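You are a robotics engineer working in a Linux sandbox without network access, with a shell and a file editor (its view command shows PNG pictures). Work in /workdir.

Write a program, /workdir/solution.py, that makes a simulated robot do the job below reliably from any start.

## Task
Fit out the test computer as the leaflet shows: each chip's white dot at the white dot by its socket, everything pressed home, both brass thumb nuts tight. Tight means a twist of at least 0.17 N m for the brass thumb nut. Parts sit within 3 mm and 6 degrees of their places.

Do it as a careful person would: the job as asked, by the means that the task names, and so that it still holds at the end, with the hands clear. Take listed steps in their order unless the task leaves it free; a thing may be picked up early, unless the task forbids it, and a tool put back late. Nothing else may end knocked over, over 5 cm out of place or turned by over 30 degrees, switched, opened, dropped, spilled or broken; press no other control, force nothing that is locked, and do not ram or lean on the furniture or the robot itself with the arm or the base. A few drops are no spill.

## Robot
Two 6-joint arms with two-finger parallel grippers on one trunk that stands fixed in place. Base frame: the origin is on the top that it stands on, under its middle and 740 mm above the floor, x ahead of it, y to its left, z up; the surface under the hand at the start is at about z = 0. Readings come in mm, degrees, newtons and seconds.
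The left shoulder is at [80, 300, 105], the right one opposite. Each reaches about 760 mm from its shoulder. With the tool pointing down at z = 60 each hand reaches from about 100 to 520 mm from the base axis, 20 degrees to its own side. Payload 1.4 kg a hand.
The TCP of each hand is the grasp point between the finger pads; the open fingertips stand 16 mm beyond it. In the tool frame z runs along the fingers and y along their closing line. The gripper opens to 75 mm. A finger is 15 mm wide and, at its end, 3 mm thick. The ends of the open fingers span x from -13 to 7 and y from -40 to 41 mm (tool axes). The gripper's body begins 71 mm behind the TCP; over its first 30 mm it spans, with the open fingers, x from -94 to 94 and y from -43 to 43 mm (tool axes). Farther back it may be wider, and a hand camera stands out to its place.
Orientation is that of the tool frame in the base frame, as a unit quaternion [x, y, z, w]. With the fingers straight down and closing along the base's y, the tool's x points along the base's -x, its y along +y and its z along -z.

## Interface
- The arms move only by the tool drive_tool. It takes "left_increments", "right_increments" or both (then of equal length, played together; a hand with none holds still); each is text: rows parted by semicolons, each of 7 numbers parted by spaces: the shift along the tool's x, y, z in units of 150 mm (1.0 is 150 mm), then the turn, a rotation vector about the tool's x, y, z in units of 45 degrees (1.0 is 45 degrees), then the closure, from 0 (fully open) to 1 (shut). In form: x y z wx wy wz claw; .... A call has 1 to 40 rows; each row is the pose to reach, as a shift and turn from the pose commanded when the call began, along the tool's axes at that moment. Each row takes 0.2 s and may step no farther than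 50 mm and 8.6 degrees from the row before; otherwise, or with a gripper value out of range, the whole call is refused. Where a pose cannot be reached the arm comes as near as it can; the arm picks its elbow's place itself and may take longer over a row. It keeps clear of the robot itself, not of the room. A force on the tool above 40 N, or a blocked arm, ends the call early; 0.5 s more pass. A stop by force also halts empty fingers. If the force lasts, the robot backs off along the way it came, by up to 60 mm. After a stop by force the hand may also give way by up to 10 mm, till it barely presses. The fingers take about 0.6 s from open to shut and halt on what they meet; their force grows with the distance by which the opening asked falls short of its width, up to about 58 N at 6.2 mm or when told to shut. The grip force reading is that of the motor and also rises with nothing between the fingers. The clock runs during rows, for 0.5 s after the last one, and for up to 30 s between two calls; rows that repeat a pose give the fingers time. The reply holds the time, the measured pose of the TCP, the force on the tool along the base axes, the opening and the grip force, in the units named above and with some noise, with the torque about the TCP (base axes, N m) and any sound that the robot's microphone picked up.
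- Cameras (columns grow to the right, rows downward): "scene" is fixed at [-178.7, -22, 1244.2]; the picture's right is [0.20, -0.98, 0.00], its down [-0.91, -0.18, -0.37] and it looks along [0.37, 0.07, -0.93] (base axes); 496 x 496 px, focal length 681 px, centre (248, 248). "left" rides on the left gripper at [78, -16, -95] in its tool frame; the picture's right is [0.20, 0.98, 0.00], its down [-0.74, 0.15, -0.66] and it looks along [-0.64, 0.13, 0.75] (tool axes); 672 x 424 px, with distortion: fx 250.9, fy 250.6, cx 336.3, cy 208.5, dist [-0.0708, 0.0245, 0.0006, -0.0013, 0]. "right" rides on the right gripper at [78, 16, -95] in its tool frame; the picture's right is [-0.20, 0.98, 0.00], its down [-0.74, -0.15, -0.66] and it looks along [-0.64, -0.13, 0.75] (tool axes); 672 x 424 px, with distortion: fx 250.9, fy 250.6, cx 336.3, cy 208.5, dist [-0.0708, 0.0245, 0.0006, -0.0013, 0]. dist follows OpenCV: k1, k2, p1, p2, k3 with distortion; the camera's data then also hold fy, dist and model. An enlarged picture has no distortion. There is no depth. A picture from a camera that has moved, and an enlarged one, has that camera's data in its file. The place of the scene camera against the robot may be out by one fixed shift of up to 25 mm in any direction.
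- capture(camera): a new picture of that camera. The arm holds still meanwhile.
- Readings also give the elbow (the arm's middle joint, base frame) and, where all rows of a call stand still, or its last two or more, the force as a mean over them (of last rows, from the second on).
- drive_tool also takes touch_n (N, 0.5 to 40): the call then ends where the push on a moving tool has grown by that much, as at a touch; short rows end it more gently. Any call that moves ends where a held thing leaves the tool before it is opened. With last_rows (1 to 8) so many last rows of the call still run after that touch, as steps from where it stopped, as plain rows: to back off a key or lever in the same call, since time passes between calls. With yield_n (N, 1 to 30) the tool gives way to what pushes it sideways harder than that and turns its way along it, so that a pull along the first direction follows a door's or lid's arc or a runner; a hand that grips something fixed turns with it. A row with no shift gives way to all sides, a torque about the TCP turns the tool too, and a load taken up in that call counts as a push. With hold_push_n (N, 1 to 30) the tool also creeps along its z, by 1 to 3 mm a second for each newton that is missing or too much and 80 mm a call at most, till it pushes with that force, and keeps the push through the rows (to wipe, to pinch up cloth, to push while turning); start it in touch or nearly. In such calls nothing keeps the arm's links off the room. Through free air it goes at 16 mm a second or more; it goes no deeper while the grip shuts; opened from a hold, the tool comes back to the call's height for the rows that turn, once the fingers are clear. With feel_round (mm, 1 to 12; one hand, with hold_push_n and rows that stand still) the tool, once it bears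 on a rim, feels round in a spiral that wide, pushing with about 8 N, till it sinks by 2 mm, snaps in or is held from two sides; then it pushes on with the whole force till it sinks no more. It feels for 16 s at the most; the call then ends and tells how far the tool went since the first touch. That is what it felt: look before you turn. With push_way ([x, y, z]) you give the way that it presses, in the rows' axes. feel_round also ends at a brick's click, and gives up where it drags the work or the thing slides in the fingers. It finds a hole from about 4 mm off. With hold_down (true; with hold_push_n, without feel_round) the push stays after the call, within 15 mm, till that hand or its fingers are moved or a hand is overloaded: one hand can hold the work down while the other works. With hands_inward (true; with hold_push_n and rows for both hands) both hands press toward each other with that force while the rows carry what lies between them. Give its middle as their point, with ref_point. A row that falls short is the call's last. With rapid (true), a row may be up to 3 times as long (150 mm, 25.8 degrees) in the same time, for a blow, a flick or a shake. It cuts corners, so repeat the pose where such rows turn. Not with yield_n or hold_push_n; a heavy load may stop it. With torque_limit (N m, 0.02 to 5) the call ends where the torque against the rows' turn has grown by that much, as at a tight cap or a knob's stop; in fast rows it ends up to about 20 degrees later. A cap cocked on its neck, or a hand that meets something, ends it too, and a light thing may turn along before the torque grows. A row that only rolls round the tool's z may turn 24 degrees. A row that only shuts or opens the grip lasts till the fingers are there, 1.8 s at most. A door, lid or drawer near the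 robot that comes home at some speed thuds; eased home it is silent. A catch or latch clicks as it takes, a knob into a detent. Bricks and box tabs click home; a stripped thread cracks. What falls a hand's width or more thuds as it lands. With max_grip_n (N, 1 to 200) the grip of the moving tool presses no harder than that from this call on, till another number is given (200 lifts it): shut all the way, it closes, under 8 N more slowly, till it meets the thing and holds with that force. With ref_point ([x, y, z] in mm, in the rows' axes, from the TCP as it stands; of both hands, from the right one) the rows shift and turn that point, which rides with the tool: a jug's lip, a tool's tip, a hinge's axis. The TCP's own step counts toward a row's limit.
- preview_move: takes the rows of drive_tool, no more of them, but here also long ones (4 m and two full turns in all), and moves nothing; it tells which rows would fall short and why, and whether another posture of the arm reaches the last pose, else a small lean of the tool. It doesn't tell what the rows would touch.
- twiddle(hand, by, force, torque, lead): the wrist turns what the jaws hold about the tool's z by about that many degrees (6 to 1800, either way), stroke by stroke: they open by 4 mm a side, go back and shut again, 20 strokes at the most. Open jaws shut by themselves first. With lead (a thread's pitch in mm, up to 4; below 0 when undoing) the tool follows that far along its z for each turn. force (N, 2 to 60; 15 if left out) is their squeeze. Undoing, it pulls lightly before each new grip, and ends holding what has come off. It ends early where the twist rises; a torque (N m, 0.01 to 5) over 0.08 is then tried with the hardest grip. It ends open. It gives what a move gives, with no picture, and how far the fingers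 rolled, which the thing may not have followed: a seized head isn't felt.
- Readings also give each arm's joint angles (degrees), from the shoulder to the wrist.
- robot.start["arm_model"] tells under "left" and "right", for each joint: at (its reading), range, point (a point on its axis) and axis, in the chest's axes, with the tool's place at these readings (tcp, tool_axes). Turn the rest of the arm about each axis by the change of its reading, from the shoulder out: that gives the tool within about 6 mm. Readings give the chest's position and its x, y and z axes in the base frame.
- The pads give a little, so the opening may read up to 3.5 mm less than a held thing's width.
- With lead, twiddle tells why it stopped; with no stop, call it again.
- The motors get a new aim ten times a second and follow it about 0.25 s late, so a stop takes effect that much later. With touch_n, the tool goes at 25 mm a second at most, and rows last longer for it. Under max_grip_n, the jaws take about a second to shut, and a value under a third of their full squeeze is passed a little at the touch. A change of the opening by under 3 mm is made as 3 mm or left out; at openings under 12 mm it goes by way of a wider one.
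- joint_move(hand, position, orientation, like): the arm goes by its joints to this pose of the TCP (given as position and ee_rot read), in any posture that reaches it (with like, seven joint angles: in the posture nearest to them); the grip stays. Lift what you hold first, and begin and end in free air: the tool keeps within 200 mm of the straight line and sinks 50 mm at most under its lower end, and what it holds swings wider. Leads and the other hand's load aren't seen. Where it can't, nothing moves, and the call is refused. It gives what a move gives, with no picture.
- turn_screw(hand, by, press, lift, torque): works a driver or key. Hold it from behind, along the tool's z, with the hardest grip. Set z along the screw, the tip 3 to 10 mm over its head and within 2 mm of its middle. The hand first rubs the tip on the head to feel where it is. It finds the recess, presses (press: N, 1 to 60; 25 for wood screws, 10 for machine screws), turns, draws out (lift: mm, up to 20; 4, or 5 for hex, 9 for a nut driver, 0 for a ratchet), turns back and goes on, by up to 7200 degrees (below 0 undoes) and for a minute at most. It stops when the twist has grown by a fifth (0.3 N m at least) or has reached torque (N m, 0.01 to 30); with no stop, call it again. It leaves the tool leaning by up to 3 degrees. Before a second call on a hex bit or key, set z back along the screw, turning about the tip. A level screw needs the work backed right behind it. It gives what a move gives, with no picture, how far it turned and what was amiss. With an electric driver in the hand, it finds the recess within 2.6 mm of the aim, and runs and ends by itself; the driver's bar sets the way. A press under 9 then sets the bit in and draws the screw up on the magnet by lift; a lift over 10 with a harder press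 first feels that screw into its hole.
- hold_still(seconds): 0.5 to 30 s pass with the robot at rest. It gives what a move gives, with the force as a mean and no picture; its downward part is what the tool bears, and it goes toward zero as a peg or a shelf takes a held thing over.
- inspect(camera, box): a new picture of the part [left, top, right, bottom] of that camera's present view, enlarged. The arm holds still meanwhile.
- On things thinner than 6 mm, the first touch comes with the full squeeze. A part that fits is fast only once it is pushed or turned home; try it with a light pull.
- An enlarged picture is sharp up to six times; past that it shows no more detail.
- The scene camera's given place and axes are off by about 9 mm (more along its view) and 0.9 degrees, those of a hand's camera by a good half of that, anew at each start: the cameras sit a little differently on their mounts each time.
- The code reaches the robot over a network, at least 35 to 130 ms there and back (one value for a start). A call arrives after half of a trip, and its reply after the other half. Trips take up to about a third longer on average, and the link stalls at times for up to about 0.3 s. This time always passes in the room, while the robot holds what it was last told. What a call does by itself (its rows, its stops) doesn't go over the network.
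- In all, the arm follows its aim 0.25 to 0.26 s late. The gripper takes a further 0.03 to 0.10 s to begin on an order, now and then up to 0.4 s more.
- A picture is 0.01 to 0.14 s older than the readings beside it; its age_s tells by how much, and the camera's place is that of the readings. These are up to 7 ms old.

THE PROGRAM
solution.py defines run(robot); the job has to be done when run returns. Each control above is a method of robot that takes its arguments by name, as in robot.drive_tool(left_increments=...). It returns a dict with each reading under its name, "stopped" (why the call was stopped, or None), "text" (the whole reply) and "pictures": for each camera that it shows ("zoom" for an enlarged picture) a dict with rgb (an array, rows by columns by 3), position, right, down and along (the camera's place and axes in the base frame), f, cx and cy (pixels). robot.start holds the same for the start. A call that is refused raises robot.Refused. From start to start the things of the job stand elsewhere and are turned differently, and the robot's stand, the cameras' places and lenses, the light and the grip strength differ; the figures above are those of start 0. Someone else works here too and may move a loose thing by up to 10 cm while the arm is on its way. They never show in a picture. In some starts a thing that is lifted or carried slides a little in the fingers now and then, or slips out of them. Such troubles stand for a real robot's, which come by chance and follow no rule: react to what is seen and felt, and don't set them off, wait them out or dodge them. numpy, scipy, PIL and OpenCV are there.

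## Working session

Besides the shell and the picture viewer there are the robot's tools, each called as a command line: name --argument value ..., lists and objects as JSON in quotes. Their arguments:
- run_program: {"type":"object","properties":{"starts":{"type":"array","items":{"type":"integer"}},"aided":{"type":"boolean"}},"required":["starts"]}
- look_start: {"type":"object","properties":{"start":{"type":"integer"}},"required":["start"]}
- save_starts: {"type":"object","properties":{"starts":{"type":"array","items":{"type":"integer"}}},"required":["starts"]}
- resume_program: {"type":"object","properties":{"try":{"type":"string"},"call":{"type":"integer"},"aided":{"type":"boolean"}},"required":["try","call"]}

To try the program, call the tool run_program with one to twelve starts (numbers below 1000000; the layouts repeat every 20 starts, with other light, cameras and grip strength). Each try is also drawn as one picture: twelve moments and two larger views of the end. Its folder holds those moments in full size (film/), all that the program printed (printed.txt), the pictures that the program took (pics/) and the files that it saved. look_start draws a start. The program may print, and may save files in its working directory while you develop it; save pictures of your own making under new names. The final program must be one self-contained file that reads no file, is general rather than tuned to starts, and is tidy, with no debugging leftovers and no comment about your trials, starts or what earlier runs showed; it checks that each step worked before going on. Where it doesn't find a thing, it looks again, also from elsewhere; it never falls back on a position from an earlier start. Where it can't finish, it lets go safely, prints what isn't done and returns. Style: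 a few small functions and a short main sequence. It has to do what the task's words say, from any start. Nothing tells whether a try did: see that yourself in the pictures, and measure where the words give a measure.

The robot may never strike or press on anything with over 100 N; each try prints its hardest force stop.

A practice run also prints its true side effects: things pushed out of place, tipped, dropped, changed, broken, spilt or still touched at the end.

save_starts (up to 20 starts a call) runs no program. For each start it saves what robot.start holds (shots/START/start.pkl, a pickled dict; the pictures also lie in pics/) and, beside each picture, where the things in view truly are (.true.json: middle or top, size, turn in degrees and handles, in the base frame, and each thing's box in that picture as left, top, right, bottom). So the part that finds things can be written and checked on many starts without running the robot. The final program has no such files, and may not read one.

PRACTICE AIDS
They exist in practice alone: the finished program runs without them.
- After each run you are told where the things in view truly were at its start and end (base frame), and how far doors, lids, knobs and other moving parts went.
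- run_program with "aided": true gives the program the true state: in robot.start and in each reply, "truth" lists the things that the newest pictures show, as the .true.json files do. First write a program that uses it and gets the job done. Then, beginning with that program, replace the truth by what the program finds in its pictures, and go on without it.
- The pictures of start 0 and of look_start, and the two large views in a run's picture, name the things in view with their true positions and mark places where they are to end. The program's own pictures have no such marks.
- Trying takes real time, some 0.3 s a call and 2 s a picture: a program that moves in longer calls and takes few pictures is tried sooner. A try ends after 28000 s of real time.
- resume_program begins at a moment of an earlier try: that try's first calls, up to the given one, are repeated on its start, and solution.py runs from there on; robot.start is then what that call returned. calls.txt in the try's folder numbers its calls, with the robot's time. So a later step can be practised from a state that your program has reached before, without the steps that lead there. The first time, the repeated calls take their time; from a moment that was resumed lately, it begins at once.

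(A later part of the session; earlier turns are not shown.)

```bash
cd /workdir; cat src/h_handle.py
```

```text
# ---------------------------------------------------------------- picking and carrying

MOST_SWING = 60


@functools.cache
def grips(kind, by_ends):
    """Tool poses, in the part's frame, that take it from above by its sides or by its ends; and a cost for each."""
    tools, costs = [], []
    spots = [kind.middle] if by_ends else [(offset, kind.middle[1]) for offset in kind.offsets]
    tilts, bites = (0, -10, 10, 15, -20, 20, 24, 27, -30, 30, -38, -46), (kind.bite, (kind.bite + kind.height) / 2)
    for turn, tilt, (x, y), bite in itertools.product((0, 180), tilts, spots, bites[:1] if kind is LYING_FUSE else bites):
        tool = flat(0, 0, 0, turn + 90 * by_ends) @ pose(turn=(0, 180 + tilt, 0))
        pad, tips = carry(tool, (1 - 6 * np.clip(tilt / 25, -1, 1), 0, 16)), carry(tool, [(7, 0, 16), (-5, 0, 16)])
        tools.append(flat(x - pad[0], y - pad[1], bite - tips[:, 2].min()) @ tool)
        costs.append(abs(tilt) / (5 if kind is LYING_FUSE else 10) + abs(x) / 8 + 6 * (bite > kind.bite))
    return np.array(tools), np.array(costs)


def lean(in_fuse):
    """The angle from a fuse's axis to the tool's, about their closing line."""
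    return np.degrees(np.arctan2(in_fuse[..., 0, 2], -in_fuse[..., 2, 2]))


def swung(in_fuse, angle):
    """The tool's pose in a fuse's frame once the fuse has been swung between the pads by this angle."""
    return FUSE_HEAD @ pose(turn=(0, angle, 0)) @ inv(FUSE_HEAD) @ in_fuse


def hurdle(arm, tools, relief, opening):
    """For each row of tool poses: a cost for nearing things or the arm's limits; infinite where one of them can't be taken,
    or the first one can't be come at from above."""
    joints = arm.inverse(tools)
    slack = arm.slack(joints).min(1)
    cost = np.where(slack > 2, 8 / np.maximum(slack, 2) + np.maximum(60 - joints[:, 0, 2], 0) / 10, np.inf)
    for column in joints.transpose(1, 0, 2):
        rows = np.flatnonzero(np.isfinite(cost))
        if len(rows):
            depth = intrusion(arm, column[rows], relief, opening)
            cost[rows] += np.where(depth > 3, np.inf, 2 * depth) + np.maximum(6 - elbow_room(arm, column[rows], opening) / 3, 0) ** 2
    rows = np.flatnonzero(np.isfinite(cost))
    if len(rows):
        cost[rows[intrusion(arm, above(arm, joints[rows, 0], 65), relief, opening, wide=True) > 2]] = np.inf
    return cost


@dataclass
class Move:
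    """A part's pose, as turned to suit the grip, and the pose to which that arm can carry it; the tool's pose on each."""
    cost: float
    arm: Arm
    part: Part
    width: float
    start: np.ndarray
    grip: np.ndarray
    goal: np.ndarray
    hold: np.ndarray
    direct: bool = False


def descent(arm, tools):
    return np.stack([lifted(arm, tools, height) for height in (0, 12, 24)], -3)


def takings(arm, relief, part, skew):
    """Tool poses that take a part with the pads at this skew to its sides, its width between them, and the cost of each
    with the part either way round. The pads turn it till its sides or its ends lie against them."""
    by_ends, middle = skew > 45, flat(*part.kind.middle)
    takes = middle @ flat(0, 0, 0, skew - 90 * by_ends) @ inv(middle) @ grips(part.kind, by_ends)[0]
    width = abs(flat(0, 0, 0, skew)[:2, 1]) @ (part.kind.length, part.kind.width)
    costs = np.array([hurdle(arm, descent(arm, part.pose @ flat(0, 0, 0, turn) @ takes), relief, width + 10) for turn in part.kind.turns])
    return takes, width, costs + (3 * by_ends + abs(skew - 90 * by_ends) / 5 if width < OPENING - 15 else np.inf)


def wipe(cell, arm, relief, in_fuse, angle):
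    """Where a held fuse can be swung by this angle, or by as much of it as will go at once: the cost,
    the pose of the fuse against a post, its way from there, and the tool's pose on it."""
    angle = np.clip(angle, -MOST_SWING, MOST_SWING)
    side, reach, hold = np.sign(angle), FUSE_HEAD[2, 3] * abs(np.sin(np.radians(angle))), swung(in_fuse, angle)
    way = np.array([flat(side * away, 0, height) for away, height in ((reach + 8, -12), (reach + 4, -21), (0, 0), (12, 10))])
    walls = np.array([cell.board.pose @ flat(*post, 56, yaw) @ flat(side * 6.9, 0) for post in POSTS for yaw in range(30, 360, 60)])
    costs = hurdle(arm, walls[:, None] @ way @ hold, relief, FUSE.width)
    return costs.min(), walls[costs.argmin()], way, hold


def awkward(cell, part):
    """A cost for taking a part where that has failed before, or a fuse that lies aslant."""
    return 8 * sum(norm(miss - part.pose[:3, 3]) < 12 for miss in cell.misses) + 15 * (part.kind is LYING_FUSE and part.pose[2, 2] < 0.98)


def plan(cell, arm, relief, part, goal, kind=None, skew=0):
    """The best way for this arm to carry a part to a goal: a seat for that kind, else a place on the table."""
    (takes, width, taking), (puts, costs) = takings(arm, relief, part, skew), grips(part.kind, skew > 45)
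    way = [flat(0, 0, height) for height in ((0, kind.depth + 3, kind.depth + 14) if kind else (0, 12, 24))]
    way += [flat(0, 0, kind.depth, -turn) for turn in (50, 100) if kind is NUT]
    way += [pose(turn=(0, tilt, 0)) for tilt in (-5, 5) if kind is FUSE and not skew]
    if kind is FUSE and part.kind is LYING_FUSE:
        rows, tilts = np.transpose(list(itertools.product(range(len(costs)), range(-30, 31, 10))))
        takes, taking, swings = takes[rows], taking[:, rows], lean(inv(LIE) @ takes[rows]) - tilts
        puts = np.array([swung(inv(LIE) @ take, swing) for take, swing in zip(takes, swings)])
        costs = np.where(abs(swings) < 110, costs[rows] + abs(swings) / 40 + abs(tilts) / 8, np.inf)
    goals = [goal @ flat(0, 0, 0, turn) for turn in (kind or part.kind).turns]
    putting = np.array([hurdle(arm, end @ np.array(way) @ puts[:, None], relief, width + 6) for end in goals])
    total = costs + taking.min(0) + 2 * putting.min(0) + awkward(cell, part) + 3 * cell.setbacks * cell.chance.random(len(costs))
    for row in np.argsort(total)[:np.isfinite(total).sum()] if kind is FUSE and part.kind is LYING_FUSE else ():
        if row == total.argmin():
            total[row] += wipe(cell, arm, relief, inv(LIE) @ takes[row], swings[row])[0] / 4
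    best = total.argmin()
    start = part.pose @ flat(0, 0, 0, part.kind.turns[taking[:, best].argmin()])
    return Move(total[best], arm, part, width, start, takes[best], goals[putting[:, best].argmin()], puts[best], kind is not None)


def cheapest(moves):
    return min(moves, key=lambda move: move.cost)


def free_places(cell, *arms):
    """Places on the table with room round them, those that suit these arms best first."""
    points = carry(cell.board.pose, AREA)
    points = points[(cell.relief().intrusion(points[:, None], 3) < MARGINS[3] + 1) & (points[:, 0] > 100)]
    stretch = np.max([abs(abs(points[:, 0] + 1j * points[:, 1] - arm.foot) - 340) for arm in arms], 0)
    return points[np.argsort(stretch)]


def resting_on(tool, point):
    """The tool's pose, shifted so that its shut fingertips rest on this point."""
    tips = carry(tool, list(itertools.product((7, -5), (-2.6, 2.6), (16,))))
    return pose(point - tips[tips[:, 2] < tips[:, 2].min() + 1].mean(0)) @ tool


def drags(cell, relief, part):
    """Moves that draw a loose part into the open under the shut fingertips, in a way that does not tip it."""
    kind, body, moves = part.kind, carry(part.pose, part.kind.skin), []
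    top = carry(part.pose, (*kind.middle, kind.height - 0.5))
    tilts = np.array(list(itertools.product(range(0, 360, 15), (-20, 0, 20), (-38, -20, 0, 15, 30))))
    tools = np.array([resting_on(flat(0, 0, 0, yaw) @ pose(turn=(bank, 0, 0)) @ pose(turn=(0, 180 + tilt, 0)), top) for yaw, bank, tilt in tilts])
    starts = [hurdle(arm, descent(arm, tools), relief, 0) + abs(tilts[:, 1:]).sum(1) / 15 for arm in cell.arms]
    for bearing, length in itertools.product(range(0, 360, 20), (35, 70)):
        shift = flat(0, 0, 0, bearing)[:3, 0] * length
        rubs = relief.intrusion(body + np.linspace(0, shift, 15)[:, None] + (0, 0, 1), 0)
        if rubs.max() > rubs[0] or any(2.2 * kind.height * abs(shift @ part.pose[:3, :2]) / length > (kind.length, kind.width)):
            continue
        goal = flat(*(part.pose[:2, 3] + shift[:2]), 0, heading(part.pose[:, 0]))
        after = min(takings(arm, relief, Part(kind, goal), 0)[2].min() for arm in cell.arms) + relief.intrusion(carry(goal, kind.skin), 2) / 4
        for arm, start in zip(cell.arms, starts):
            rows = np.argsort(start)[:30]
            costs = start[rows] + hurdle(arm, np.array([pose(shift * k / 3) for k in (1, 2, 3)]) @ tools[rows, None], relief, 0) / 2
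            grip = inv(part.pose) @ tools[rows[costs.argmin()]]
            moves.append(Move(3 + costs.min() + min(after, 16) / 2, arm, part, 0, part.pose, grip, pose(shift) @ part.pose, grip))
    return moves


def relays(cell, relief, part, kind, seat):
    """Moves that take a part to a place on the table from which it can get to its seat."""
    lifts = [(takings(arm, relief, part, skew)[2].min(), skew, arm)
             for arm in cell.arms for skew in ((0,) if kind is NUT else (0, -15, 15, -28, 28, -38, 38, 90, 75, 105, 60, 120))]
    lifts.sort(key=lambda lift: lift[0])
    moves = drags(cell, relief, part) if part.holder is None and lifts[0][0] + awkward(cell, part) > 8 else []
    for cost, skew, first in lifts[:4]:
        for second in cell.arms if np.isfinite(cost) else []:
            for place in free_places(cell, first, second)[:6]:
                options = [plan(cell, first, relief, part, flat(*place, yaw), None, skew) for yaw in range(0, 360 // len(part.kind.turns), 30)]
                for there in options:
                    if np.isfinite(there.cost):
                        there.cost += plan(cell, second, relief, Part(part.kind, there.goal), seat, kind).cost
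                if np.isfinite(cheapest(options).cost):
                    return moves + options
    return moves


def choose(cell, kind, seat):
    """The move that brings a part of this kind to its seat, or else nearer to it."""
    parts = [part for part in cell.parts if fitted_as(part) is kind and part.holder is not cell.board]
    reliefs = {part: cell.relief(part) for part in [part for part in parts if within(part, Thing(kind.shape, seat), 2).any()] or parts}
    moves = [plan(cell, arm, relief, part, seat, kind, 90 * (part.kind is FUSE)) for arm in cell.arms for part, relief in reliefs.items()]
    if moves and cheapest(moves).cost > 14 and kind not in (MEMORY, *CARDS):
        moves += [move for part, relief in reliefs.items() for move in relays(cell, relief, part, kind, seat)]
    if not moves:
        raise Trouble(f"no {kind.name} is in sight")
    if cheapest(moves).cost == np.inf:
        raise Lost(parts[cell.setbacks % len(parts)])
    return cheapest(moves)


def sight(cell, arm, anchor, points, doubt=(2, 2, 2, 0.6, 0.6, 0.6), least=0.45):
    """Looks at these points and learns from the anchor, a thing that stands still, where the tool truly is."""
    if arm.held:
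        arm.held.pose = arm.tool @ arm.held.in_hand
        points = [*points, *corners_of(arm.held, 4)]
    picture = arm.look(points)
    body = [anchor] + [part for part in cell.parts if part.holder is anchor is cell.board]
    found = fit(picture, body, arm.hand(picture) + cell.things(*body), doubt, flat(*np.mean(points, 0)), 8, 0.65 if anchor is cell.board else 0.85)
    if found.score < least:
        raise Lost(anchor)
    arm.drift, picture.pose = inv(found.motion) @ arm.drift, inv(found.motion) @ picture.pose
    return picture


def support(cell, part):
    """The holder or the board that a part rests in, else the part itself."""
    return part.holder or (cell.board if within(part, cell.board, 0).all() else part)


def see_part(cell, arm, part, doubt):
    anchor = support(cell, part)
    if anchor is part:
        return sight(cell, arm, part, corners_of(part, 2.5 * doubt), (doubt, doubt, 2, 0.6, 0.6, doubt), 0.4)
    picture = sight(cell, arm, anchor, corners_of(part, 15 + 15 * doubt), (doubt, doubt, 2, 0.6, 0.6, doubt / 2))
    if anchor.shape is RACK:
        part.pose = flat(*part.pose[:3, 3], heading(part.pose[:, 0]))    # held upright, it does not bind in its slot
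        return
    play = PLAY[TRAY][1:] if anchor.shape is TRAY else (doubt / 2, 0.3, 1, 1, 2)
    found = fit(picture, [part], arm.hand(picture) + cell.things(part), (doubt, *play), tries=6)
    if found.score < 0.58:
        raise Lost(part)
    part.pose = found.motion @ part.pose


def between_pads(kind, in_hand):
    """The pose in the hand once the pads have centred and squared the part."""
    axis, squared, centre = in_hand[:3, abs(in_hand[1, :2]).argmax()], np.eye(4), (*kind.middle, kind.bite)
    squared[:3, :3] = Rotation.align_vectors([(0, np.sign(axis[1]), 0)], [axis])[0].as_matrix() @ in_hand[:3, :3]
    squared[:3, 3] = carry(in_hand, centre) * (1, 0, 1) - carry(squared, centre)
    return squared


def see_held(cell, arm, picture):
    """The pose of the held part by this picture, allowing for a slide in the fingers."""
    part = arm.held
    part.pose = arm.tool @ part.in_hand
    others, pads = arm.hand(picture) + cell.things(part), arm.tool @ flat(0, 0, 12)
    firm = fit(picture, [part], others, (0.3, 0.7, 0.3, 1, 0.3, 1), pads, 4)
    slid = firm if part.kind in (FUSE, MEMORY, *CARDS) else fit(picture, [part], others, (2, 0.7, 2.5, 1, 5, 1), pads, 10, 0.9)
    if slid.score > firm.score + 0.15:
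        log("SLID", firm.score, slid.score)
        part.in_hand, firm = inv(arm.tool) @ slid.motion @ part.pose, slid
    part.pose = firm.motion @ part.pose


def show_held(cell, arm, doubt=5):
    """Holds the part up to the other hand's camera, face on, to see how it sits between the fingers."""
    part, viewer, mirror = arm.held, cell.other(arm), (np.sign(arm.foot.imag), 1, 1, 1, 1, 1)
    cell.travel(arm, SHOWING * mirror + cell.chance.uniform(-3, 3, 6))
    part.pose, fingers, pads = arm.tool @ part.in_hand, arm.fingers(arm.tool), arm.tool @ flat(0, 0, 12)
    picture = viewer.glance(WATCHING * mirror, np.r_[corners_of(part, 12), carry(arm.tool, [(-60, 0, -55), (20, 0, -55)])])
    others = [Thing(PALM_SHAPE, arm.tool)] + viewer.hand(picture) + cell.things(part)
    picture.pose = inv(fit(picture, [part] + fingers, others, (3, 3, 3, 0.7, 0.7, 0.7), pads, 10, 0.6).motion) @ picture.pose
    held = fit(picture, [part], fingers + others, (3, 0.1, 3, 0.1, doubt, 0.1), pads, 2 * doubt, 0.9)
    hand = fit(picture, fingers, [Thing(part.shape, held.motion @ part.pose)] + others, (2, 0.1, 2, 0.1, 1, 0.1), pads, 10, 0.9)
    log("SHOWN", held.score, hand.score, gap(inv(pads) @ part.pose, inv(hand.motion @ pads) @ held.motion @ part.pose))
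    if min(held.score, hand.score) > 0.4:
        part.in_hand = inv(hand.motion @ arm.tool) @ held.motion @ part.pose


def approach(cell, move, opening):
    """Brings the hand by sight to just above its grip on the part. Tells the way up from there."""
    arm, part, grip = move.arm, move.part, move.grip
    part.pose = move.start
    cell.take_up(arm)
    arm.grip(opening)
    cell.travel(arm, above(arm, arm.inverse(part.pose @ grip), 60))
    see_part(cell, arm, part, 5)
    arm.drift = cell.shift(support(cell, part), inv(arm.drift)) @ arm.drift
    way = descent(arm, part.pose @ grip)
    rise = (way[1] - way[0])[:3, 3] / 12
    arm.settle(way[1], tries=1)
    with contextlib.suppress(Lost):
        see_part(cell, arm, part, 1)
    arm.settle(pose(5 * rise) @ part.pose @ grip, within=0.8)
    return rise


def drag(cell, move):
    arm, shift = move.arm, (move.goal - move.start)[:3, 3]
    rise = approach(cell, move, 0)
    tools = [pose(shift * share) @ move.part.pose @ move.grip for share in np.linspace(0, 1, 15)]
    arm.slide(-6 * rise, 2)
    arm.follow(tools, 4)
    log("dragged", gap(tools[-1], arm.tool), arm.force, truth(move.part.kind.name.split()[-1]))
    back_off(arm, 40)
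    look_for(cell, move.part, move.goal[:3, 3])


def stays(cell, arm, holder):
    """Whether a holder has stayed on the table as a part was lifted out of it."""
    picture, arm.held.pose = arm.look(corners_of(holder)), arm.tool @ arm.held.in_hand
    found = fit(picture, [holder], arm.hand(picture) + cell.things(holder), (2, 2, 2, 0.6, 0.6, 1), tries=4)
    return found.score > 0.5 and (found.motion @ holder.pose)[2, 3] < 8


def pick(cell, move):
    arm, part, grip = move.arm, move.part, move.grip
    way, relief = descent(arm, move.start @ grip)[None], cell.relief(part)
    cell.misses.append(move.start[:3, 3])
    rise = approach(cell, move, move.width + next((play - 4 for play in (32, 24) if hurdle(arm, way, relief, move.width + play)[0] < 2), 10))
    arm.slide(-(7 if part.kind is LYING_FUSE else 5.5) * rise, 2)
    with contextlib.suppress(Lost):
        see_part(cell, arm, part, 1)
    if norm(gap(arm.tool, part.pose @ grip)[:3]) > 6:
        raise Trouble(f"the fingers do not get round the {part.kind.name}")
    arm.grip(0, 50)
    log("gripped", gap(between_pads(part.kind, inv(arm.tool) @ part.pose), inv(grip)), arm.width)
    if not 0.15 * move.width < arm.width < move.width + 3:
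        raise Lost(part)
    cell.misses.pop()
    arm.held, arm.held_width, holder = part, arm.width, part.holder
    part.holder, part.in_hand = None, between_pads(part.kind, inv(arm.tool) @ part.pose)
    arm.slide(24 * rise)
    if holder and not stays(cell, arm, holder):
        arm.slide(-26 * rise, 2)
        let_go(arm)
        part.holder = holder
        raise Lost(holder)


def let_go(arm):
    part, arm.held = arm.held, None
    part.pose, part.grip, part.in_hand = arm.tool @ part.in_hand, inv(part.in_hand), None
    arm.grip(arm.width + 12)


def put_down(cell, arm, place):
    part = arm.held
    cell.travel(arm, arm.inverse(raised(place, 14) @ inv(part.in_hand)))
    arm.settle(raised(place, 7) @ inv(part.in_hand), tries=1)
    arm.slide((0, 0, -12), 2)
    let_go(arm)
    part.pose = place
    back_off(arm, 40)
```

```bash
cd /workdir; cat src/i_seat.py src/j_main.py
```

```text
# ---------------------------------------------------------------- seating

NUDGES = [(0, 0), (0, 0), (0.9, 0), (-0.9, 0), (1.8, 0), (-1.8, 0), (0, 0.6), (0, -0.6)]


def see_board(cell, arm, seat):
    """An enlarged picture of a seat; where the board does not show well in it, a wider one."""
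    def around(span):
        return carry(seat, list(itertools.product((-span, span), (10 - span, span - 10), (0, PCB - seat[2, 3]))))

    with contextlib.suppress(Lost):
        return sight(cell, arm, cell.board, around(40))
    sight(cell, arm, cell.board, around(120), (12, 12, 3, 1, 1, 4))
    return sight(cell, arm, cell.board, around(40), least=0.3)


def swing_fuse(cell, arm, angle):
    """Swings the held fuse between the pads: held lightly, it is wiped up along a post."""
    cost, wall, way, hold = wipe(cell, arm, cell.relief(), inv(arm.held.in_hand), angle)
    if cost == np.inf:
        raise Trouble("there is no room to stand the fuse up")
    cell.travel(arm, arm.inverse(wall @ way[0] @ hold))
    see_board(cell, arm, wall)
    arm.settle(wall @ way[1] @ hold, within=1)
    arm.grip(0, 3)
    side, reach, aways = np.sign(angle), abs(way[1, 0, 3]) - 4, []
    for push in range(6, 45, 3):
        arm.follow([wall @ flat(side * (reach - push), 0, min(push - 24, 8)) @ hold])
        aways.append(side * (inv(wall) @ arm.tool @ inv(hold))[0, 3])
        log("wipe", push, (inv(wall) @ arm.tool @ inv(hold))[:3, 3], arm.force, arm.reply[arm.side + "_grasp_force"], arm.width, [t for t in truth("fuse") if t[1][0] > 30])
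        if aways[-1] < 0.5 or sum(away < 2.5 for away in aways) > 2:
            break
    arm.grip(0, 50)
    arm.held.in_hand = inv(hold)
    arm.follow([wall @ way[3] @ hold])


def stand_up(cell, arm, tilt):
    """Turns a fuse that was picked up lying till it hangs upright from fingers with this tilt."""
    part = arm.held
    part.kind, part.in_hand = FUSE, part.in_hand @ LIE
    for attempt in range(5):
        show_held(cell, arm, 25 if attempt else 5)
        angle = lean(inv(part.in_hand)) - tilt
        log("stood", angle, tilt, [t for t in truth("fuse") if t[1][0] > 30])
        if abs(angle) < 6 + 2 * attempt:
            return
        swing_fuse(cell, arm, angle)
    raise Trouble("the fuse can't be stood up")


def hover(cell, arm, seat):
    if arm.held.kind not in CHIPS:
        show_held(cell, arm)
    cell.travel(arm, arm.inverse(raised(seat, arm.held.kind.depth + 14) @ inv(arm.held.in_hand)))


def line_up(cell, arm, goal):
    """Brings the held part to this pose by sight."""
    part = arm.held
    for within in (0.7, 0.7, 0.8, 0.9, 1.1, 1.5, 2.5):
        see_held(cell, arm, see_board(cell, arm, goal))
        feet = corners_of(part)[::2]
        miss = carry(goal @ inv(part.pose), feet) - feet
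        log("miss", gap(part.pose, goal), "in hand", gap(arm.tool @ part.in_hand, part.pose))
        if norm(miss * (1, 1, 0.25), axis=1).max() < within:
            return
        arm.settle(goal @ inv(part.pose) @ arm.tool, carry(inv(arm.tool), feet), 0.55, 4)
    raise Trouble(f"the {part.kind.name} can't be lined up")


def proud(part, seat):
    """How far the higher end of a part stands out of its seat."""
    ends = part.shape.bounds[0, :, :1] * (1, 0, 0)
    return carry(inv(seat) @ part.pose, ends)[:, 2].max()


def push_in(cell, arm, seat, force):
    """Lets the held part down and pushes. Tells whether it went in: it then sinks under the push, and is seen to be down."""
    part, kind = arm.held, arm.held.kind
    arm.slide((0, 0, -proud(part, seat) - 2), 2)
    landed = arm.tool[2, 3]
    arm.press(force, part.in_hand[:3, 3])
    if kind.depth < 3:
        return True
    if landed - arm.tool[2, 3] > 1.5:
        arm.press(kind.push + 6, part.in_hand[:3, 3])
    sunk = landed - arm.tool[2, 3]
    see_held(cell, arm, see_board(cell, arm, seat))
    log("pushed", force, proud(part, seat), sunk, gap(seat, part.pose), arm.force)
    return proud(part, seat) < kind.home + 1.5 and (sunk > 0.45 * kind.depth or kind is BAR)


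def insert(cell, arm, seat):
    """Puts the held part into its seat. Where it lands on the rim, it is tried a little beside, and a little harder."""
    kind = arm.held.kind
    for attempt, nudge in enumerate(NUDGES):
        hover(cell, arm, seat)
        line_up(cell, arm, pose(arm.tool[:3, :2] @ nudge) @ raised(seat, kind.depth + 4.5))
        if push_in(cell, arm, seat, kind.push + 4 * (attempt > 0)):
            return
        arm.slide((0, 0, kind.depth + 8))
    raise Trouble(f"the {kind.name} does not go in")


def start_nut(cell, arm, seat):
    """Sets the held nut on its stud and gives it a first turn, till it stays there under a light pull."""
    nut, yaws = arm.held, np.arange(0, -91, -7.5)
    for nudge in (0, 0, 1.5, -1.5, 3, -3):
        hover(cell, arm, seat)
        line_up(cell, arm, seat @ flat(nudge, 0, NUT.depth + 4.5))
        tools = np.array([seat @ flat(nudge, 0, NUT.depth - 1, yaw) @ inv(nut.pose) @ arm.tool for yaw in yaws])
        arm.slide((0, 0, NUT.depth - 1 - proud(nut, seat)), 2)
        arm.follow(tools, 4)
        log("turned", gap(tools[-1], arm.tool), arm.force, truth("nut"))
        arm.follow(raised(tools[-1:], 11))
        see_held(cell, arm, see_board(cell, arm, seat))
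        log("pushed", -4, proud(nut, seat), gap(seat, nut.pose), truth("nut"))
        if proud(nut, seat) < NUT.depth + 1:
            arm.follow(tools[-1:])
            return
        arm.follow(raised(tools[::-1], 11))
    raise Trouble("the thumb nut does not take")


def press_top(cell, arm, part, seat, force):
    """Presses on the middle of a part with the shut fingertips."""
    top = np.array([0, 0, part.kind.height + 5])
    tool = resting_on(part.grip, top)
    arm.grip(0, 30)
    if norm(gap(arm.tool, seat @ tool)[:3]) > 45:
        cell.travel(arm, arm.inverse(raised(seat @ tool, 20)))
        see_board(cell, arm, seat)
    arm.settle(seat @ tool, tries=2)
    arm.slide((0, 0, -9), 2)
    arm.press(force, carry(inv(tool), top))
    arm.slide((0, 0, 30))


def see_seated(cell, arm, part, seat, doubt=(0.4, 0.4, 2, 1, 1, 0.4)):
    """Looks at a part that has been let go at its seat. Tells how well it shows there."""
    part.pose = seat
    picture = see_board(cell, arm, seat)
    found = fit(picture, [part], arm.hand(picture) + cell.things(part), doubt, tries=6)
    part.pose = found.motion @ seat
    log("seen at seat", found.score, proud(part, seat), gap(seat, part.pose))
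    return found.score


def check_seated(cell, arm, part, seat):
    """How far a part stands out of its seat, as seen from two places; where these differ, a third one decides."""
    heights = []
    for _ in range(6):
        if see_seated(cell, arm, part, seat) > 0.4:
            heights.append(proud(part, seat))
        if len(heights) > 2 or len(heights) == 2 and np.ptp(heights) < 1:
            part.pose = raised(seat, np.clip(np.median(heights), 0, part.kind.depth))
            return np.median(heights)
        cell.look_elsewhere(arm, carry(seat, (0, 0, part.kind.height / 2)), seat[:3, 1])
    raise Lost(part)


def press_home(cell, arm, part, seat):
    arm.slide((0, 0, 25))
    for force in (28, 32) if part.kind in (*CHIPS, SINK) else (0,):
        if force:
            press_top(cell, arm, part, seat, force)
        height = check_seated(cell, arm, part, seat)
        if height < 0.7:
            break
    if height > part.kind.home:
        raise Trouble(f"the {part.kind.name} is not home")


def tighten(arm, tools, idle):
    """Turns through these poses with the full grip, a little at a time. Tells whether the twist has risen enough."""
    arm.grip(0)
    twists = []
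    for first in range(0, len(tools) - 2, 2):
        arm.follow(tools[first:first + 3], 1)
        twists.append(arm.twist - idle)
        log("tighten", first, twists[-1] > 0.24, idle, twists[-1], arm.width, arm.reply[arm.side + "_grasp_force"], gap(tools[first + 2], arm.tool), truth("nut"))
        if twists[-1] > 0.24 or sum(twist > 0.15 for twist in twists) > 2:
            return arm.width > 0.8 * NUT.width
    return False


def screw_on(cell, arm, nut, seat):
    """Runs a nut that is on its stud down with light strokes, and tightens it till the twist has risen in two grips."""
    def tools(angles, height):
        return np.array([seat @ flat(0, 0, height, yaw) @ nut.grip for yaw in angles])

    yaws, heights, idle, tight = np.arange(-202.5, 203, 7.5), [NUT.depth - 1.5], [], 0
    free = np.isfinite(hurdle(arm, np.stack([tools(yaws, 0), tools(yaws, 8)], 1), cell.relief(nut), NUT.width + 11))
    stroke = yaws[(yaws > yaws[~free & (yaws < -90)].max(initial=-999)) & (yaws < yaws[~free & (yaws > 0)].min(initial=999))]
    log("stroke", stroke[0], stroke[-1])
    while tight < 2:
        if len(idle) > 4000 / np.ptp(stroke):
            raise Trouble("the thumb nut does not get tight")
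        arm.follow(tools(stroke, heights[-1]))
        if see_seated(cell, arm, nut, raised(seat, heights[-1]), (0.3, 0.3, 1.5, 0.3, 0.3, 0.1)) < 0.25:
            raise Lost(nut)
        heights.append(max(proud(nut, seat), 0))
        arm.settle(tools(stroke[-1:], heights[-1])[0], tries=2)
        if len(idle) < 2 or 0.7 < heights[-1] < heights[-4:][0] - 0.4:
            arm.grip(0, 15)
            arm.follow(tools(stroke[::-1], heights[-1]), 1)
            log("ran", heights[-1], arm.width, arm.twist, truth("nut"))
        else:
            tight += tighten(arm, tools(stroke[::-1], heights[-1]), np.median(idle))
        idle.append(arm.twist)
        arm.grip(NUT.width + 11)
    arm.slide((0, 0, 25))


# ---------------------------------------------------------------- the job

def set_up(cell):
    score, cell.board.pose = find_board(cell.scene, [], (300, 100), 450, (10, 10, 0.3, 0.1, 0.1, 4))
    if score < 0.2:
        cell.scene = Picture(cell.robot.capture(camera="scene")["pictures"]["scene"])
        score, cell.board.pose = find_board(cell.scene, [], (300, 100), 450, (10, 10, 0.3, 0.1, 0.1, 4))
    if cell.board.pose is None:
        raise Trouble("the board is not in sight")
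    for arm in cell.arms:
        cell.calibrate(arm)
    cell.take_up(cell.arms[0])
    survey(cell, lambda: not missing(cell), cell.board.pose[:3, 3])


def fetch(cell, kind, place):
    """Gets a part of this kind into the hand that can seat it. Tells its place, as turned to suit the grip."""
    for _ in range(5):
        move = choose(cell, kind, cell.board.pose @ place)
        log("MOVE", kind.name, move.arm.side, move.direct, "grip" if move.width else "DRAG", move.cost, gap(np.eye(4), move.start), (move.goal - move.start)[:2, 3], "tilt", turn_of(flat(0, 0, 0, 90 - heading(move.grip[:, 1])) @ move.grip @ pose(turn=(0, 180, 0)))[1], move.grip[:3, 3])
        (pick if move.width else drag)(cell, move)
        if move.direct:
            if move.part.kind is LYING_FUSE:
                stand_up(cell, move.arm, lean(move.hold))
            return inv(cell.board.pose) @ move.goal
        if move.width:
            put_down(cell, move.arm, move.goal)
    raise Trouble(f"the {kind.name} can't be brought to its seat")


def bring(cell, kind, place):
    """Has a part of this kind in hand: the one that is held, if it is bound for this place. Tells the arm, the part and its seat."""
    if cell.active.held and (cell.bound_for is None or norm(gap(cell.bound_for, place)[:3]) > 1):
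        set_aside(cell, cell.active)
    if not cell.active.held:
        cell.bound_for = None
        cell.bound_for = fetch(cell, kind, place)
    return cell.active, cell.active.held, cell.board.pose @ cell.bound_for


def needs_regrip(cell, place):
    """Whether there is no room at this place for a hand that holds a fuse by its sides, and none stands ready to be taken by its faces."""
    seat, relief = cell.board.pose @ place, cell.relief()
    room = min(plan(cell, arm, relief, Part(FUSE, raised(seat, 20)), seat, FUSE).cost for arm in cell.arms)
    return room > 18 and not any(part.kind is FUSE for part in cell.parts)


def fit_part(cell, kind, place):
    arm, part, seat = bring(cell, kind, place)
    (start_nut if kind is NUT else insert)(cell, arm, seat)
    let_go(arm)
    (screw_on if kind is NUT else press_home)(cell, arm, part, seat)
    part.holder = cell.board
    if norm(gap(seat, arm.drift @ seat)[:2]) > 5:
        arm.drift = cell.shift(cell.board, inv(arm.drift)) @ arm.drift
    return part


def set_aside(cell, arm):
    """Puts the held part down on the table. One that can't stand there is forgotten."""
    part, relief = arm.held, cell.relief()
    tipped = [pose(turn=(0, tip, 0)) for tip in ((-90, 90, -45, 45, 0) if part.kind is FUSE else (0,))]
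    places = np.array([flat(*place, yaw) @ raised(tip, -carry(tip, part.kind.skin)[:, 2].min())
                       for place in free_places(cell, arm)[:20] for yaw in range(0, 360, 30) for tip in tipped])
    costs = hurdle(arm, np.array([raised(places, height) for height in (0, 14)]).swapaxes(0, 1) @ inv(part.in_hand), relief, arm.width + 12)
    put_down(cell, arm, places[costs.argmin()])
    if part.kind in (FUSE, MEMORY, *CARDS):
        cell.parts.remove(part)


def find_board_again(cell, arm):
    for _ in range(6):
        cell.look_elsewhere(arm, cell.board.pose[:3, 3], (0, 0, 1), (300, 380))
        picture = arm.look(corners_of(cell.board, 120))
        score, place = find_board(picture, arm.hand(picture), cell.board.pose[:2, 3], 220, (4, 4, 2, 0.6, 0.6, 4))
        if score > 0.45:
            cell.shift(cell.board, place @ inv(cell.board.pose))
            return
    raise Trouble("the board is not in sight")


def recover(cell, trouble):
    """Backs off, frees the hand unless it is worth another try, and looks for whatever is no longer where it was."""
    arm, gone = cell.active, getattr(trouble, "thing", None)
    around = arm.tool[:3, 3]
    if not arm.held:
        arm.grip(max(arm.width, 12) + 10)
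    back_off(arm, 25)
    if gone is cell.board:
        return find_board_again(cell, arm)
    if arm.held and arm.held.kind in (MEMORY, *CARDS):
        return
    if arm.held:
        set_aside(cell, arm)
    look_for(cell, gone, around)


def do_step(cell, kind, place):
    trouble = None
    for cell.setbacks in range(7):
        try:
            if trouble:
                recover(cell, trouble)
            if place is FUSE_PLACES[0] and needs_regrip(cell, place):
                fit_part(cell, kind, FUSE_PLACES[1]).holder = None
            return fit_part(cell, kind, place)
        except (Trouble, cell.robot.Refused) as caught:
            log("TROUBLE", repr(caught)[:80])
            trouble = caught
    raise Trouble(f"the {kind.name} can't be fitted ({trouble})")


def stand_back(cell):
    arm = cell.active
    with contextlib.suppress(Trouble, cell.robot.Refused):
        if arm.held:
            set_aside(cell, arm)
    with contextlib.suppress(Trouble, cell.robot.Refused):
        arm.grip(max(arm.width, 30))
        cell.park(arm)


def run(robot):
    cell, left = Cell(robot), list(SEATS)
    try:
        set_up(cell)
        while left:
            do_step(cell, *left[0])
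            left.pop(0)
        print("Done: every part is home and both thumb nuts are tight.")
    except (Trouble, robot.Refused) as trouble:
        print(f"Stopped: {trouble}. Not fitted: {', '.join(kind.name for kind, _ in left)}.")
    if cell.board.pose is not None:
        stand_back(cell)
```

```bash
cd /workdir; cat old/sol_full.py; echo -----; cat res.sh; echo -----; cat t74.py; echo -----; cat ed.py; echo ----; cat core.py; echo ----; cat summ.py cs.sh; cat build.py
```

```text
import sys; sys.path.insert(0,'/workdir')
from dev import *
RESUME=None
def body(robot):
    if RESUME: cell=resume(robot,*RESUME)
    else: cell=Cell(robot); set_up(cell); checkpoint()
    done=sum(p.holder is cell.board for p in cell.parts)
    try:
        for k,(kind,place) in list(enumerate(SEATS))[done:]:
            log('STEP',k,kind.name); do_step(cell,kind,place); checkpoint(); done=k+1
    except Trouble as e: print('stopped',e); log('STOPPED',e)
    finally: print('steps done',done)
    stand_back(cell)
def run(robot): harness(robot,body)
-----
#!/bin/bash
# res.sh RUN CALL [LAST_STEP]
sed "s/^RESUME=None/RESUME=('$1',$2)/; s/\[done:\]/[done:${3:-}]/" old/sol_full.py > solution.py
-----
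from dev import *
import dev, multiprocessing as mp
def groups(run):
    F=fits_of(run); G=[]
    for i,d in enumerate(F):
        if d['by']=='see_seated' and 'nut' not in d['name']:
            c=d['pic'].call[0]
            if G and G[-1][-1][1]['name']==d['name'] and c-G[-1][-1][1]['pic'].call[0]<5: G[-1].append((i,d))
            else: G.append([(i,d)])
    return G
def one(run):
    out=[]
    for g in groups(run):
        if not any(k in g[0][1]['name'] for k in sys.argv[2].split(',')): continue
        views=[(d['pic'].get(),d['others']) for i,d in g[:3]]; T=g[0][1]['things'][0]
        f=fit_views(views,[T],(1.2,1.2,2,2,2,2.5),T.pose,12,0.9); P=f.motion@T.pose; C=corners_of(T); dev_=carry(f.motion,C)-C
        out.append('%s#%d/%d %.2f xy%.1f z%.1f,%.1f'%(g[0][1]['name'][:3],g[0][0],len(g),f.score,norm(dev_[:,:2],axis=1).max(),dev_[:,2].min(),dev_[:,2].max()))
    return run[-11:]+' '+' | '.join(out)
if __name__=='__main__':
  with mp.Pool(2) as P:
    for s in P.imap(one,sorted(glob.glob('/workdir/runs/'+sys.argv[1]))): print(s,flush=True)
-----
def sub(f,*pairs):
    s=open('/workdir/src/'+f).read()
    for a,b in zip(pairs[::2],pairs[1::2]):
        assert a in s,(f,a)
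        s=s.replace(a,b)
    open('/workdir/src/'+f,'w').write(s)
def swap(f,start,end,new):
    s=open('/workdir/src/'+f).read(); a=s.index(start); b=s.index(end,a) if end else len(s)
    open('/workdir/src/'+f,'w').write(s[:a]+new+s[b:])
----
import glob,os,sys
exec(compile(''.join(open(f).read() for f in sorted(glob.glob('/workdir/src/[a-z]_*.py'))),'/workdir/all.py','exec'))
import pickle,json,time
np.set_printoptions(precision=2,suppress=True,linewidth=200)
def loadpic(f):
    p=json.load(open(f[:-4]+'.json')); p['rgb']=cv2.imread(f)[...,::-1].copy(); return mkpic(p)
def mkpic(p):
    p=dict(p)
    if 'dist' in p:
        K=np.array([[p['f'],0,p['cx']-.5],[0,p['fy'],p['cy']-.5],[0,0,1]]);K2=K.copy();K2[1,1]=p['f']
        p['rgb']=cv2.undistort(p['rgb'],K,np.array(p['dist']),None,K2)
    return Picture(p)
def overlay(pic,things,others=[],s=1,crop=False,im=None):
    if im is None: im=cv2.resize(pic.rgb[...,::-1],None,fx=s,fy=s,interpolation=cv2.INTER_CUBIC)
    e=visible_edges(pic,things,others,1500)
    if len(e.points):
        px,n,off,st=edge_evidence(pic,e,e.points,e.tangents,1)
        for (u,v),g in zip(px,st.max(1)):
            u,v=int((u+.5)*s),int((v+.5)*s); im[v:v+1+(s>1),u:u+1+(s>1)]=(0,255,255) if g>0.2 else (0,0,255)
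        if crop:
            a=np.maximum((px.min(0)-25)*s,0).astype(int);b=((px.max(0)+25)*s).astype(int); im=im[a[1]:b[1],a[0]:b[0]]
    return im
def sheet(ims,cols,f='/workdir/v/a.png',size=None):
    if size: ims=[cv2.resize(i,None,fx=min(size[0]/i.shape[1],size[1]/i.shape[0]),fy=min(size[0]/i.shape[1],size[1]/i.shape[0]),interpolation=cv2.INTER_AREA) for i in ims]
    H=max(i.shape[0] for i in ims);W=max(i.shape[1] for i in ims)
    M=np.zeros((-(-len(ims)//cols)*H,cols*W,3),np.uint8)
    for k,i in enumerate(ims):
        r,c=divmod(k,cols); M[r*H:r*H+i.shape[0],c*W:c*W+i.shape[1]]=i
    cv2.imwrite(f,M)
def label(im,t):
    im=np.ascontiguousarray(im); cv2.putText(im,t,(3,14),0,0.5,(0,0,0),3); cv2.putText(im,t,(3,14),0,0.5,(255,255,255),1); return im
def out(*a): print(*a,file=open('log.txt','a'))
----
import sys,glob,re
def num(l): return re.sub(r'(\d\.\d\d)\d+',r'\1',re.sub(r'\s+',' ',l)).replace('[ ','[')
for pat in sys.argv[1:]:
  for run in sorted(glob.glob('/workdir/runs/'+pat)):
    print('==',run.split('/')[-1]); cur=''
    for l in open(run+'/log.txt'):
        w=l.split()
        if len(w)<3: continue
        if w[2]=='STEP':
            if cur: print(cur)
            cur=f'{w[0]} #{w[3]} {w[4][:5]}'
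        elif not cur: continue
        elif w[2]=='MOVE': cur+=' %s%s t%.0f'%('L' if ' left ' in l else 'R','' if 'True' in l else '(DRAG)' if 'DRAG' in l else '(relay)',float(l.split('tilt')[1].split()[0]))
        elif w[2]=='miss': cur+='.'
        elif w[2]=='pushed': cur+=' p%s=%.1f'%(w[3],float(w[4]))+('' if w[5][0]=='[' else '/%.1f'%float(w[5]))
        elif w[2]=='seen': cur+=' s%.1f(%.2f)'%(float(w[6]),float(w[5]))
        elif w[2]=='SLID': cur+=' SLID'
        elif w[2]=='SHOWN': v=re.findall(r'-?\d+\.?\d*',l.split('[')[1]); cur+=' H(%.1f,%.1f,%.1f)'%tuple(float(v[i]) for i in (0,2,4))+('?' if min(float(w[3]),float(w[4]))<.5 else '')
        elif w[2]=='stood': cur+=' stood%.0f'%float(w[3])
        elif w[2]=='stroke': cur+=' stroke%s..%s'%(w[3],w[4])
        elif w[2]=='tighten': cur+=' T%.2f'%float(w[6])
        elif w[2]=='TROUBLE': cur+=' !!@%s %s'%(w[0],' '.join(w[3:]))
        elif w[2]=='REPLY': cur+=' <%s@%s>'%(l.split('|')[1].strip()[:30],w[0])
        elif w[2]=='NO': cur+=' NOROUTE@'+w[0]
        elif w[2]=='LOOKOUT': cur+=' look'
    print(cur)
#!/bin/bash
W=${W:-1100} ./s.sh "$@" | grep -v "#[0-9]* [a-zA-Z]* [LR] t-\?[0-9]*\( H([-0-9.,]*)\)\?\( SLID\|\.\)*\( p[0-9.]*=[-0-9./]*\)\? \(s-\?0.[0-9]\(([0-9.]*)\)\? \?\)*$" | sed 's/\( s-\?0.[0-9]\)\{4,\}/ s+/g; s/\( T-\?0.0[0-9]\)\{3,\}/ T0+/g; s/\( look+ !!@[0-9]* Trouble(.no [a-zA-Z ]* is in sight.)\)\{2,\}/ NOSIGHT+/g'
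import glob,re,sys
s=''.join(open(f).read() for f in sorted(glob.glob('/workdir/src/*.py')))
s=''.join(l for l in s.splitlines(True) if not re.match(r'\s*log\(',l))
assert 'truth' not in s and not re.search(r'(?<![.\w])log\(',s)
compile(s,'solution.py','exec'); open(sys.argv[1] if sys.argv[1:] else '/workdir/solution.py','w').write(s); print(len(s.splitlines()),'lines')
```

```bash
cd /workdir; cat dev.py; df -h /workdir | tail -1; du -sh runs
```

```text
"""development harness: wraps the robot, logs every fit"""
import core, io, traceback
from core import *
G=core.__dict__
def shape_names():
    return _shape_names()
@functools.cache
def _shape_names():
    N={}
    for k,v in G.items():
        if isinstance(v,(Shape,G.get('Kind',Shape))): N[id(v)]=(k,)
        if hasattr(v,'shape') and isinstance(v.shape,Shape): N[id(v.shape)]=(k,'shape')
        if k in('FINGERS','CARDS','COVER'):
            for kk,vv in (enumerate(v.values()) if k=='COVER' else v.items() if isinstance(v,dict) else enumerate(v)):
                N[id(vv)]=(k,'[]',kk)
                if hasattr(vv,'shape'): N[id(vv.shape)]=(k,'[]s',kk)
    return N
class Pk(pickle.Pickler):
    def __init__(s,f): super().__init__(f); s.N=shape_names()
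    def persistent_id(s,o):
        if isinstance(o,Robot): return ('robot',)
        if type(o).__name__=='Picture' and not getattr(o,'_raw',0): return ('pic',getattr(o,'call',0),getattr(o,'cam','left'),o.pose,o.given,getattr(o,'tint',1.0))
        return s.N.get(id(o))
class Un(pickle.Unpickler):
    def __init__(s,f,run,robot=None): super().__init__(f); s.run=run; s.robot=robot; s.cache={}
    def persistent_load(s,p):
        if p[0]=='robot': return s.robot
        if p[0]=='pic': return LazyPic(s.run,*p[1:]) if s.robot is None else LazyPic(s.run,*p[1:]).get()
        v=G[p[0]]
        if p[0]=='COVER': v=list(v.values())
        return v if len(p)==1 else v.shape if p[1]=='shape' else v[p[2]] if p[1]=='[]' else v[p[2]].shape
@functools.cache
def pic_index(run): return [(f[:-5]+'.png',json.load(open(f))) for f in sorted(glob.glob(f'{run}/pics/*_*.json')) if 'true' not in f]
def pic_file(run,cam,given,call):
    if not call:
        f=f'{run}/pics/000_{cam}.png'
        return f if os.path.exists(f) else sorted(glob.glob(f"/workdir/runs/*_start{run.split('_start')[1]}/pics/000_{cam}.png"))[0]
    L=[(f,d) for f,d in pic_index(run) if f.endswith(cam+'.png') and abs(np.array(d['position'])-given[:3,3]).max()<.01 and abs(np.array(d['along'])-given[:3,2]).max()<2e-4]
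    if isinstance(call,tuple): L=[(f,d) for f,d in L if (d['f'],d['cx'],d['cy'],d.get('age_s'))==call[1:]]
    if not L:
        for other in sorted(glob.glob(f"/workdir/runs/*_start{run.split('_start')[1]}"))[::-1]:
            if os.path.basename(other)<os.path.basename(run): return pic_file(other,cam,given,call)
    return L[0][0]
class LazyPic:
    def __init__(s,*a): s.a=a; s.call=a[1]
    def get(s):
        run,call,cam,P,given,tint=s.a; f=pic_file(run,cam,given,call)
        d=json.load(open(f[:-4]+'.json')); d['rgb']=cv2.imread(f)[...,::-1].copy(); p=Picture(d,tint); p.pose,p.given=P,given; p.call,p.cam,p.tint=call,cam,tint; return p
def dump(o,f):
    with open(f,'wb') as h: Pk(h).dump(o)
def undump(run,f,robot=None): return Un(open(f'{run}/{f}','rb'),run,robot).load()
class Robot:
    def __init__(s,r): s.r=r; s.start=r.start; s.Refused=r.Refused; s.n=0; s.p=0; s.t=0; s.real=0; s.truth=r.start.get('truth')
    def __getattr__(s,name):
        def call(**kw):
            t=time.time(); s.n+=1; s.p+=1+(name=='inspect'); o=getattr(s.r,name)(**kw); s.real+=time.time()-t; s.t=o.get('t',s.t); s.last=o
            for c,p in o.get('pictures',{}).items(): p['call'],p['cam']=(s.n,p['f'],p['cx'],p['cy'],p.get('age_s')),c
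            if o.get('truth'): s.truth=o['truth']
            if o.get('stopped') or 'out of reach' in o.get('text','') or (name in ('twiddle',) or 'feel_round' in kw) or 'ound' in o.get('text',''):
                log('  REPLY',name,{k:v for k,v in kw.items() if 'incr' not in k},'|',o.get('stopped'),'|',' / '.join(l for l in o['text'].split('\n') if not any(l.strip().startswith(w) for w in SKIP))[:420])
            return o
        return call
SKIP=('t:','left_','right_','chest','stopped')
ROBOT=[None]; FITS=[]
def log(*a): R=ROBOT[0]; out('%4d %6.0f'%(R.n,R.t) if R else '',*a)
G['log']=log
_init=Picture.__init__
def init(s,data,tint=1.0):
    _init(s,data,tint); s.call=data.get('call',0); s.cam=data.get('cam','scene' if data['rgb'].shape[1]==496 else 'left'); s.tint=tint
Picture.__init__=init
_fit=fit
def name_of(t): return getattr(getattr(t,'kind',None),'name',None) or (shape_names().get(id(t.shape)) or ('?',))[0]
def fit(picture,things,others,doubt,frame=None,tries=1,enough=0.75):
    t=time.time(); f=_fit(picture,things,others,doubt,frame,tries,enough)
    if ROBOT[0] and not (sys._getframe(1).f_code.co_name=='find_stock' and f.score<0.5):
        cp=lambda L:[Thing(x.shape,x.pose.copy()) for x in L]
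        FITS.append(dict(pic=picture,things=cp(things),others=cp(others),doubt=doubt,frame=frame,tries=tries,enough=enough,motion=f.motion,score=f.score,count=f.count,name=name_of(things[0]),by=sys._getframe(1).f_code.co_name))
        log('   fit#%d'%(len(FITS)-1),FITS[-1]['by'],FITS[-1]['name'],'%.2f n=%d'%(f.score,f.count),gap(things[0].pose,f.motion@things[0].pose).round(1),'%.1fs'%(time.time()-t))
        FITS[-1]['pic']=light(picture)
    return f
def light(p):
    q=Picture.__new__(Picture); q.__dict__={k:v for k,v in p.__dict__.items() if k not in('log','rgb')}; return q
G['fit']=fit
CELL=[None]; _cinit=Cell.__init__
def cinit(s,*a): _cinit(s,*a); CELL[0]=s
Cell.__init__=cinit
_route=route
def route(arm,goal,relief,load=None):
    try: return _route(arm,goal,relief,load)
    except Trouble: log('NO ROUTE',arm.side,arm.joints+arm.offsets,goal); raise
G['route']=route
DRIVES=[]; _drive=Arm.drive
def drive(s,path,**kw):
    ok=_drive(s,path,**kw); DRIVES.append(dict(n=ROBOT[0].n,side=s.side,told=s.inverse(s.told),joints=s.joints,force=s.force,torque=np.array(s.reply[s.side+'_wrist_torque']),kw=kw,ok=ok,offsets=s.offsets.copy())); held_truth(s); return ok
Arm.drive=drive
LASTH=[None]
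def held_truth(a):
    p=a.held
    if not p or not ROBOT[0].truth: LASTH[0]=None; return
    P=a.forward(a.joints+a.offsets); c=carry(P@p.in_hand,(p.kind.shape.bounds[:,0].min(0)+p.kind.shape.bounds[:,1].max(0))/2)
    T=[t for t in ROBOT[0].truth if p.kind.name.split()[0].lower() in t['name'] and norm(t['centre']-c)<40 and 'holder' not in t['name'] and 'rack' not in t['name']]
    if T:
        t=min(T,key=lambda t:norm(t['centre']-c)); log('      held',(t['centre']-c).round(0),'tilt',t['tilt'],'est %.0f'%np.degrees(np.arccos((P@p.in_hand)[2,2])),'w',a.width,'F',a.force)
def truth(name):
    return [(t['centre'],t['foot_top_z'],t['yaw'],t['tilt']) for t in (ROBOT[0].truth or []) if name in t['name']]
G['truth']=truth
def checkpoint(): dump(CELL[0],'cell_%d.pkl'%ROBOT[0].n); log('CHECKPOINT')
def resume(robot,run,n):
    run='/workdir/runs/'+run; robot.n=n; cell=CELL[0]=undump(run,'cell_%d.pkl'%n,robot)
    cell.misses=[]; cell.searched=getattr(cell,'searched',set()); cell.bound_for=None; cell.setbacks=0; cell.chance=np.random.default_rng(0)
    for a in cell.arms: a.read(robot.start); a.drift=getattr(a,'drift',np.eye(4))
    return cell
def side_view(cell,arm,name):
    other=cell.arms[arm is cell.arms[0]]; part=arm.held
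    T=flat(270,-110 if arm.side=='right' else 110,135)@pose(turn=(0,170,0)); cell.travel(arm,arm.inverse(T)); part.pose=arm.tool@part.in_hand
    target=carry(part.pose,(0,0,part.kind.height/3)); J,st=viewpoints(other,target,(260,),Relief(cell.things(part)+[Thing(ROOM,cell.board.pose)])); C=other.forward(J)@other.mount
    k=np.argmax(abs((C[:,:3,3]-target)@part.pose[:3,1])/norm(C[:,:3,3]-target,axis=1)-norm(C[:,:3,3]-target,axis=1)/1000)
    home=other.inverse(other.told); other.drive(other.sweep([J[k]-other.offsets])); p=other.look(corners_of(part,20)); dump((light(p),part,arm.fingers(arm.tool)),name+'.pkl'); other.drive(other.sweep([home]))
def harness(robot,body):
    R=ROBOT[0]=Robot(robot); t=time.time(); c=time.process_time()
    try: body(R)
    except Exception: s=traceback.format_exc(); log(s); print(s[-700:])
    finally:
        dump(FITS,'fits.pkl'); dump(DRIVES,'drives.pkl'); dump(CELL[0],'cell.pkl'); print('calls',R.n,'robot s %.0f real %.0f (in calls %.0f) cpu %.0f'%(R.t,time.time()-t,R.real,time.process_time()-c))
def show(run,idx,cols=3,size=(560,354),crop=False,f='/workdir/v/a.png',refit=False):
    F=undump(run,'fits.pkl'); ims=[]
    for i in idx:
        d=F[i]; p=d['pic'].get(); m,s=d['motion'],d['score']
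        if refit: r=_fit(p,d['things'],d['others'],d['doubt'],d['frame'],d['tries'],d['enough']); m,s=r.motion,r.score
        ims.append(label(overlay(p,[Thing(t.shape,m@t.pose) for t in d['things']],d['others'],2 if size[0]>680 or crop else 1,crop),f"#{i} c{p.call[0] if p.call else 0} {d['name']} {s:.2f}"))
    sheet(ims,cols,f,size)
def true_pose(t):
    c=np.array(t['centre']); return flat(c[0],c[1],t['foot_top_z'][0],t['yaw'])
KINDS={'processor chip':PROCESSOR,'video chip':VIDEO,'test rom chip':ROM,'clock chip':CLOCK,'heat sink':SINK,'blade fuse':FUSE,'memory module':MEMORY,'red plug-in card':CARDS[0],'yellow plug-in card':CARDS[1],'blue plug-in card':CARDS[2],'card clamp bar':BAR,'brass thumb nut':NUT}
def setup6(robot,arms=('left',)):
    cell=Cell(robot); cell.board.pose=find_board(cell.scene,[],(300,100),450,(10,10,.3,.1,.1,4))[1]
    for arm in cell.arms:
        if arm.side in arms:
            cell.calibrate(arm)
            if len(arms)>1: park(cell,arm)
    C=cell.board.pose@inv(flat(315,30,0,-90))@flat(0,2)
    return parts6(cell)
def parts6(cell):
    C=cell.board.pose@inv(flat(315,30,0,-90))@flat(0,2)
    tray,rack=cell.holders=[Thing(TRAY,C@flat(248,262,0,-93)@flat(6.5,23.7)),Thing(RACK,C@flat(240,-208,0,-89)@flat(2.5,0))]
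    L=[(PROCESSOR,flat(203,226,11.5,-93)),(VIDEO,flat(295,262,11.5,87)),(ROM,flat(251,290,11.5,-93)),(ROM,flat(207,300,11.5,87)),(CLOCK,flat(248,222,11.5,-93)),(SINK,flat(459,330,0,49)),(BAR,flat(451,63,0,92)),(NUT,flat(456,-52)),(NUT,flat(434,-195))]
    L+=[(LYING_FUSE,flat(x,y,0,a+90)@flat(-8.3,0)) for x,y,a in ((151,112,65),(147,27,143))]
    cell.parts=[Part(k,C@T,tray if i<5 else None) for i,(k,T) in enumerate(L)]
    cell.parts+=[Part(MEMORY,rack.pose@pose((0,-95+28*k,7.5),(2,0,0)),rack) for k in range(4)]+[Part(CARDS[c],rack.pose@pose((0,25+34*k,7.5),(1.5,0,0)),rack) for k,c in enumerate((0,2,1))]
    return cell
def park(cell,arm): cell.travel(arm,np.array([0,-20,85,70,90,0.]))
def show2(items,cols=4,size=(500,316),crop=True):
    ims=[]
    for run,i in items:
        run=glob.glob(f'/workdir/runs/{run}')[0]; d=fits_of(run)[i]; p=d['pic'].get()
        im=overlay(p,[Thing(t.shape,d['motion']@t.pose) for t in d['things']],d['others'],2 if crop else 1,crop)
        k=min(size[0]/im.shape[1],size[1]/im.shape[0]); ims.append(label(cv2.resize(im,None,fx=k,fy=k,interpolation=cv2.INTER_AREA if k<1 else cv2.INTER_CUBIC),f"{run.split('start')[1]}#{i} {d['name']} {d['score']:.2f}"))
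    sheet(ims,cols)
@functools.cache
def fits_of(run): return undump(run,'fits.pkl')
/dev/vda        252G  9.9G   72G  13% /
8.2G	runs
```

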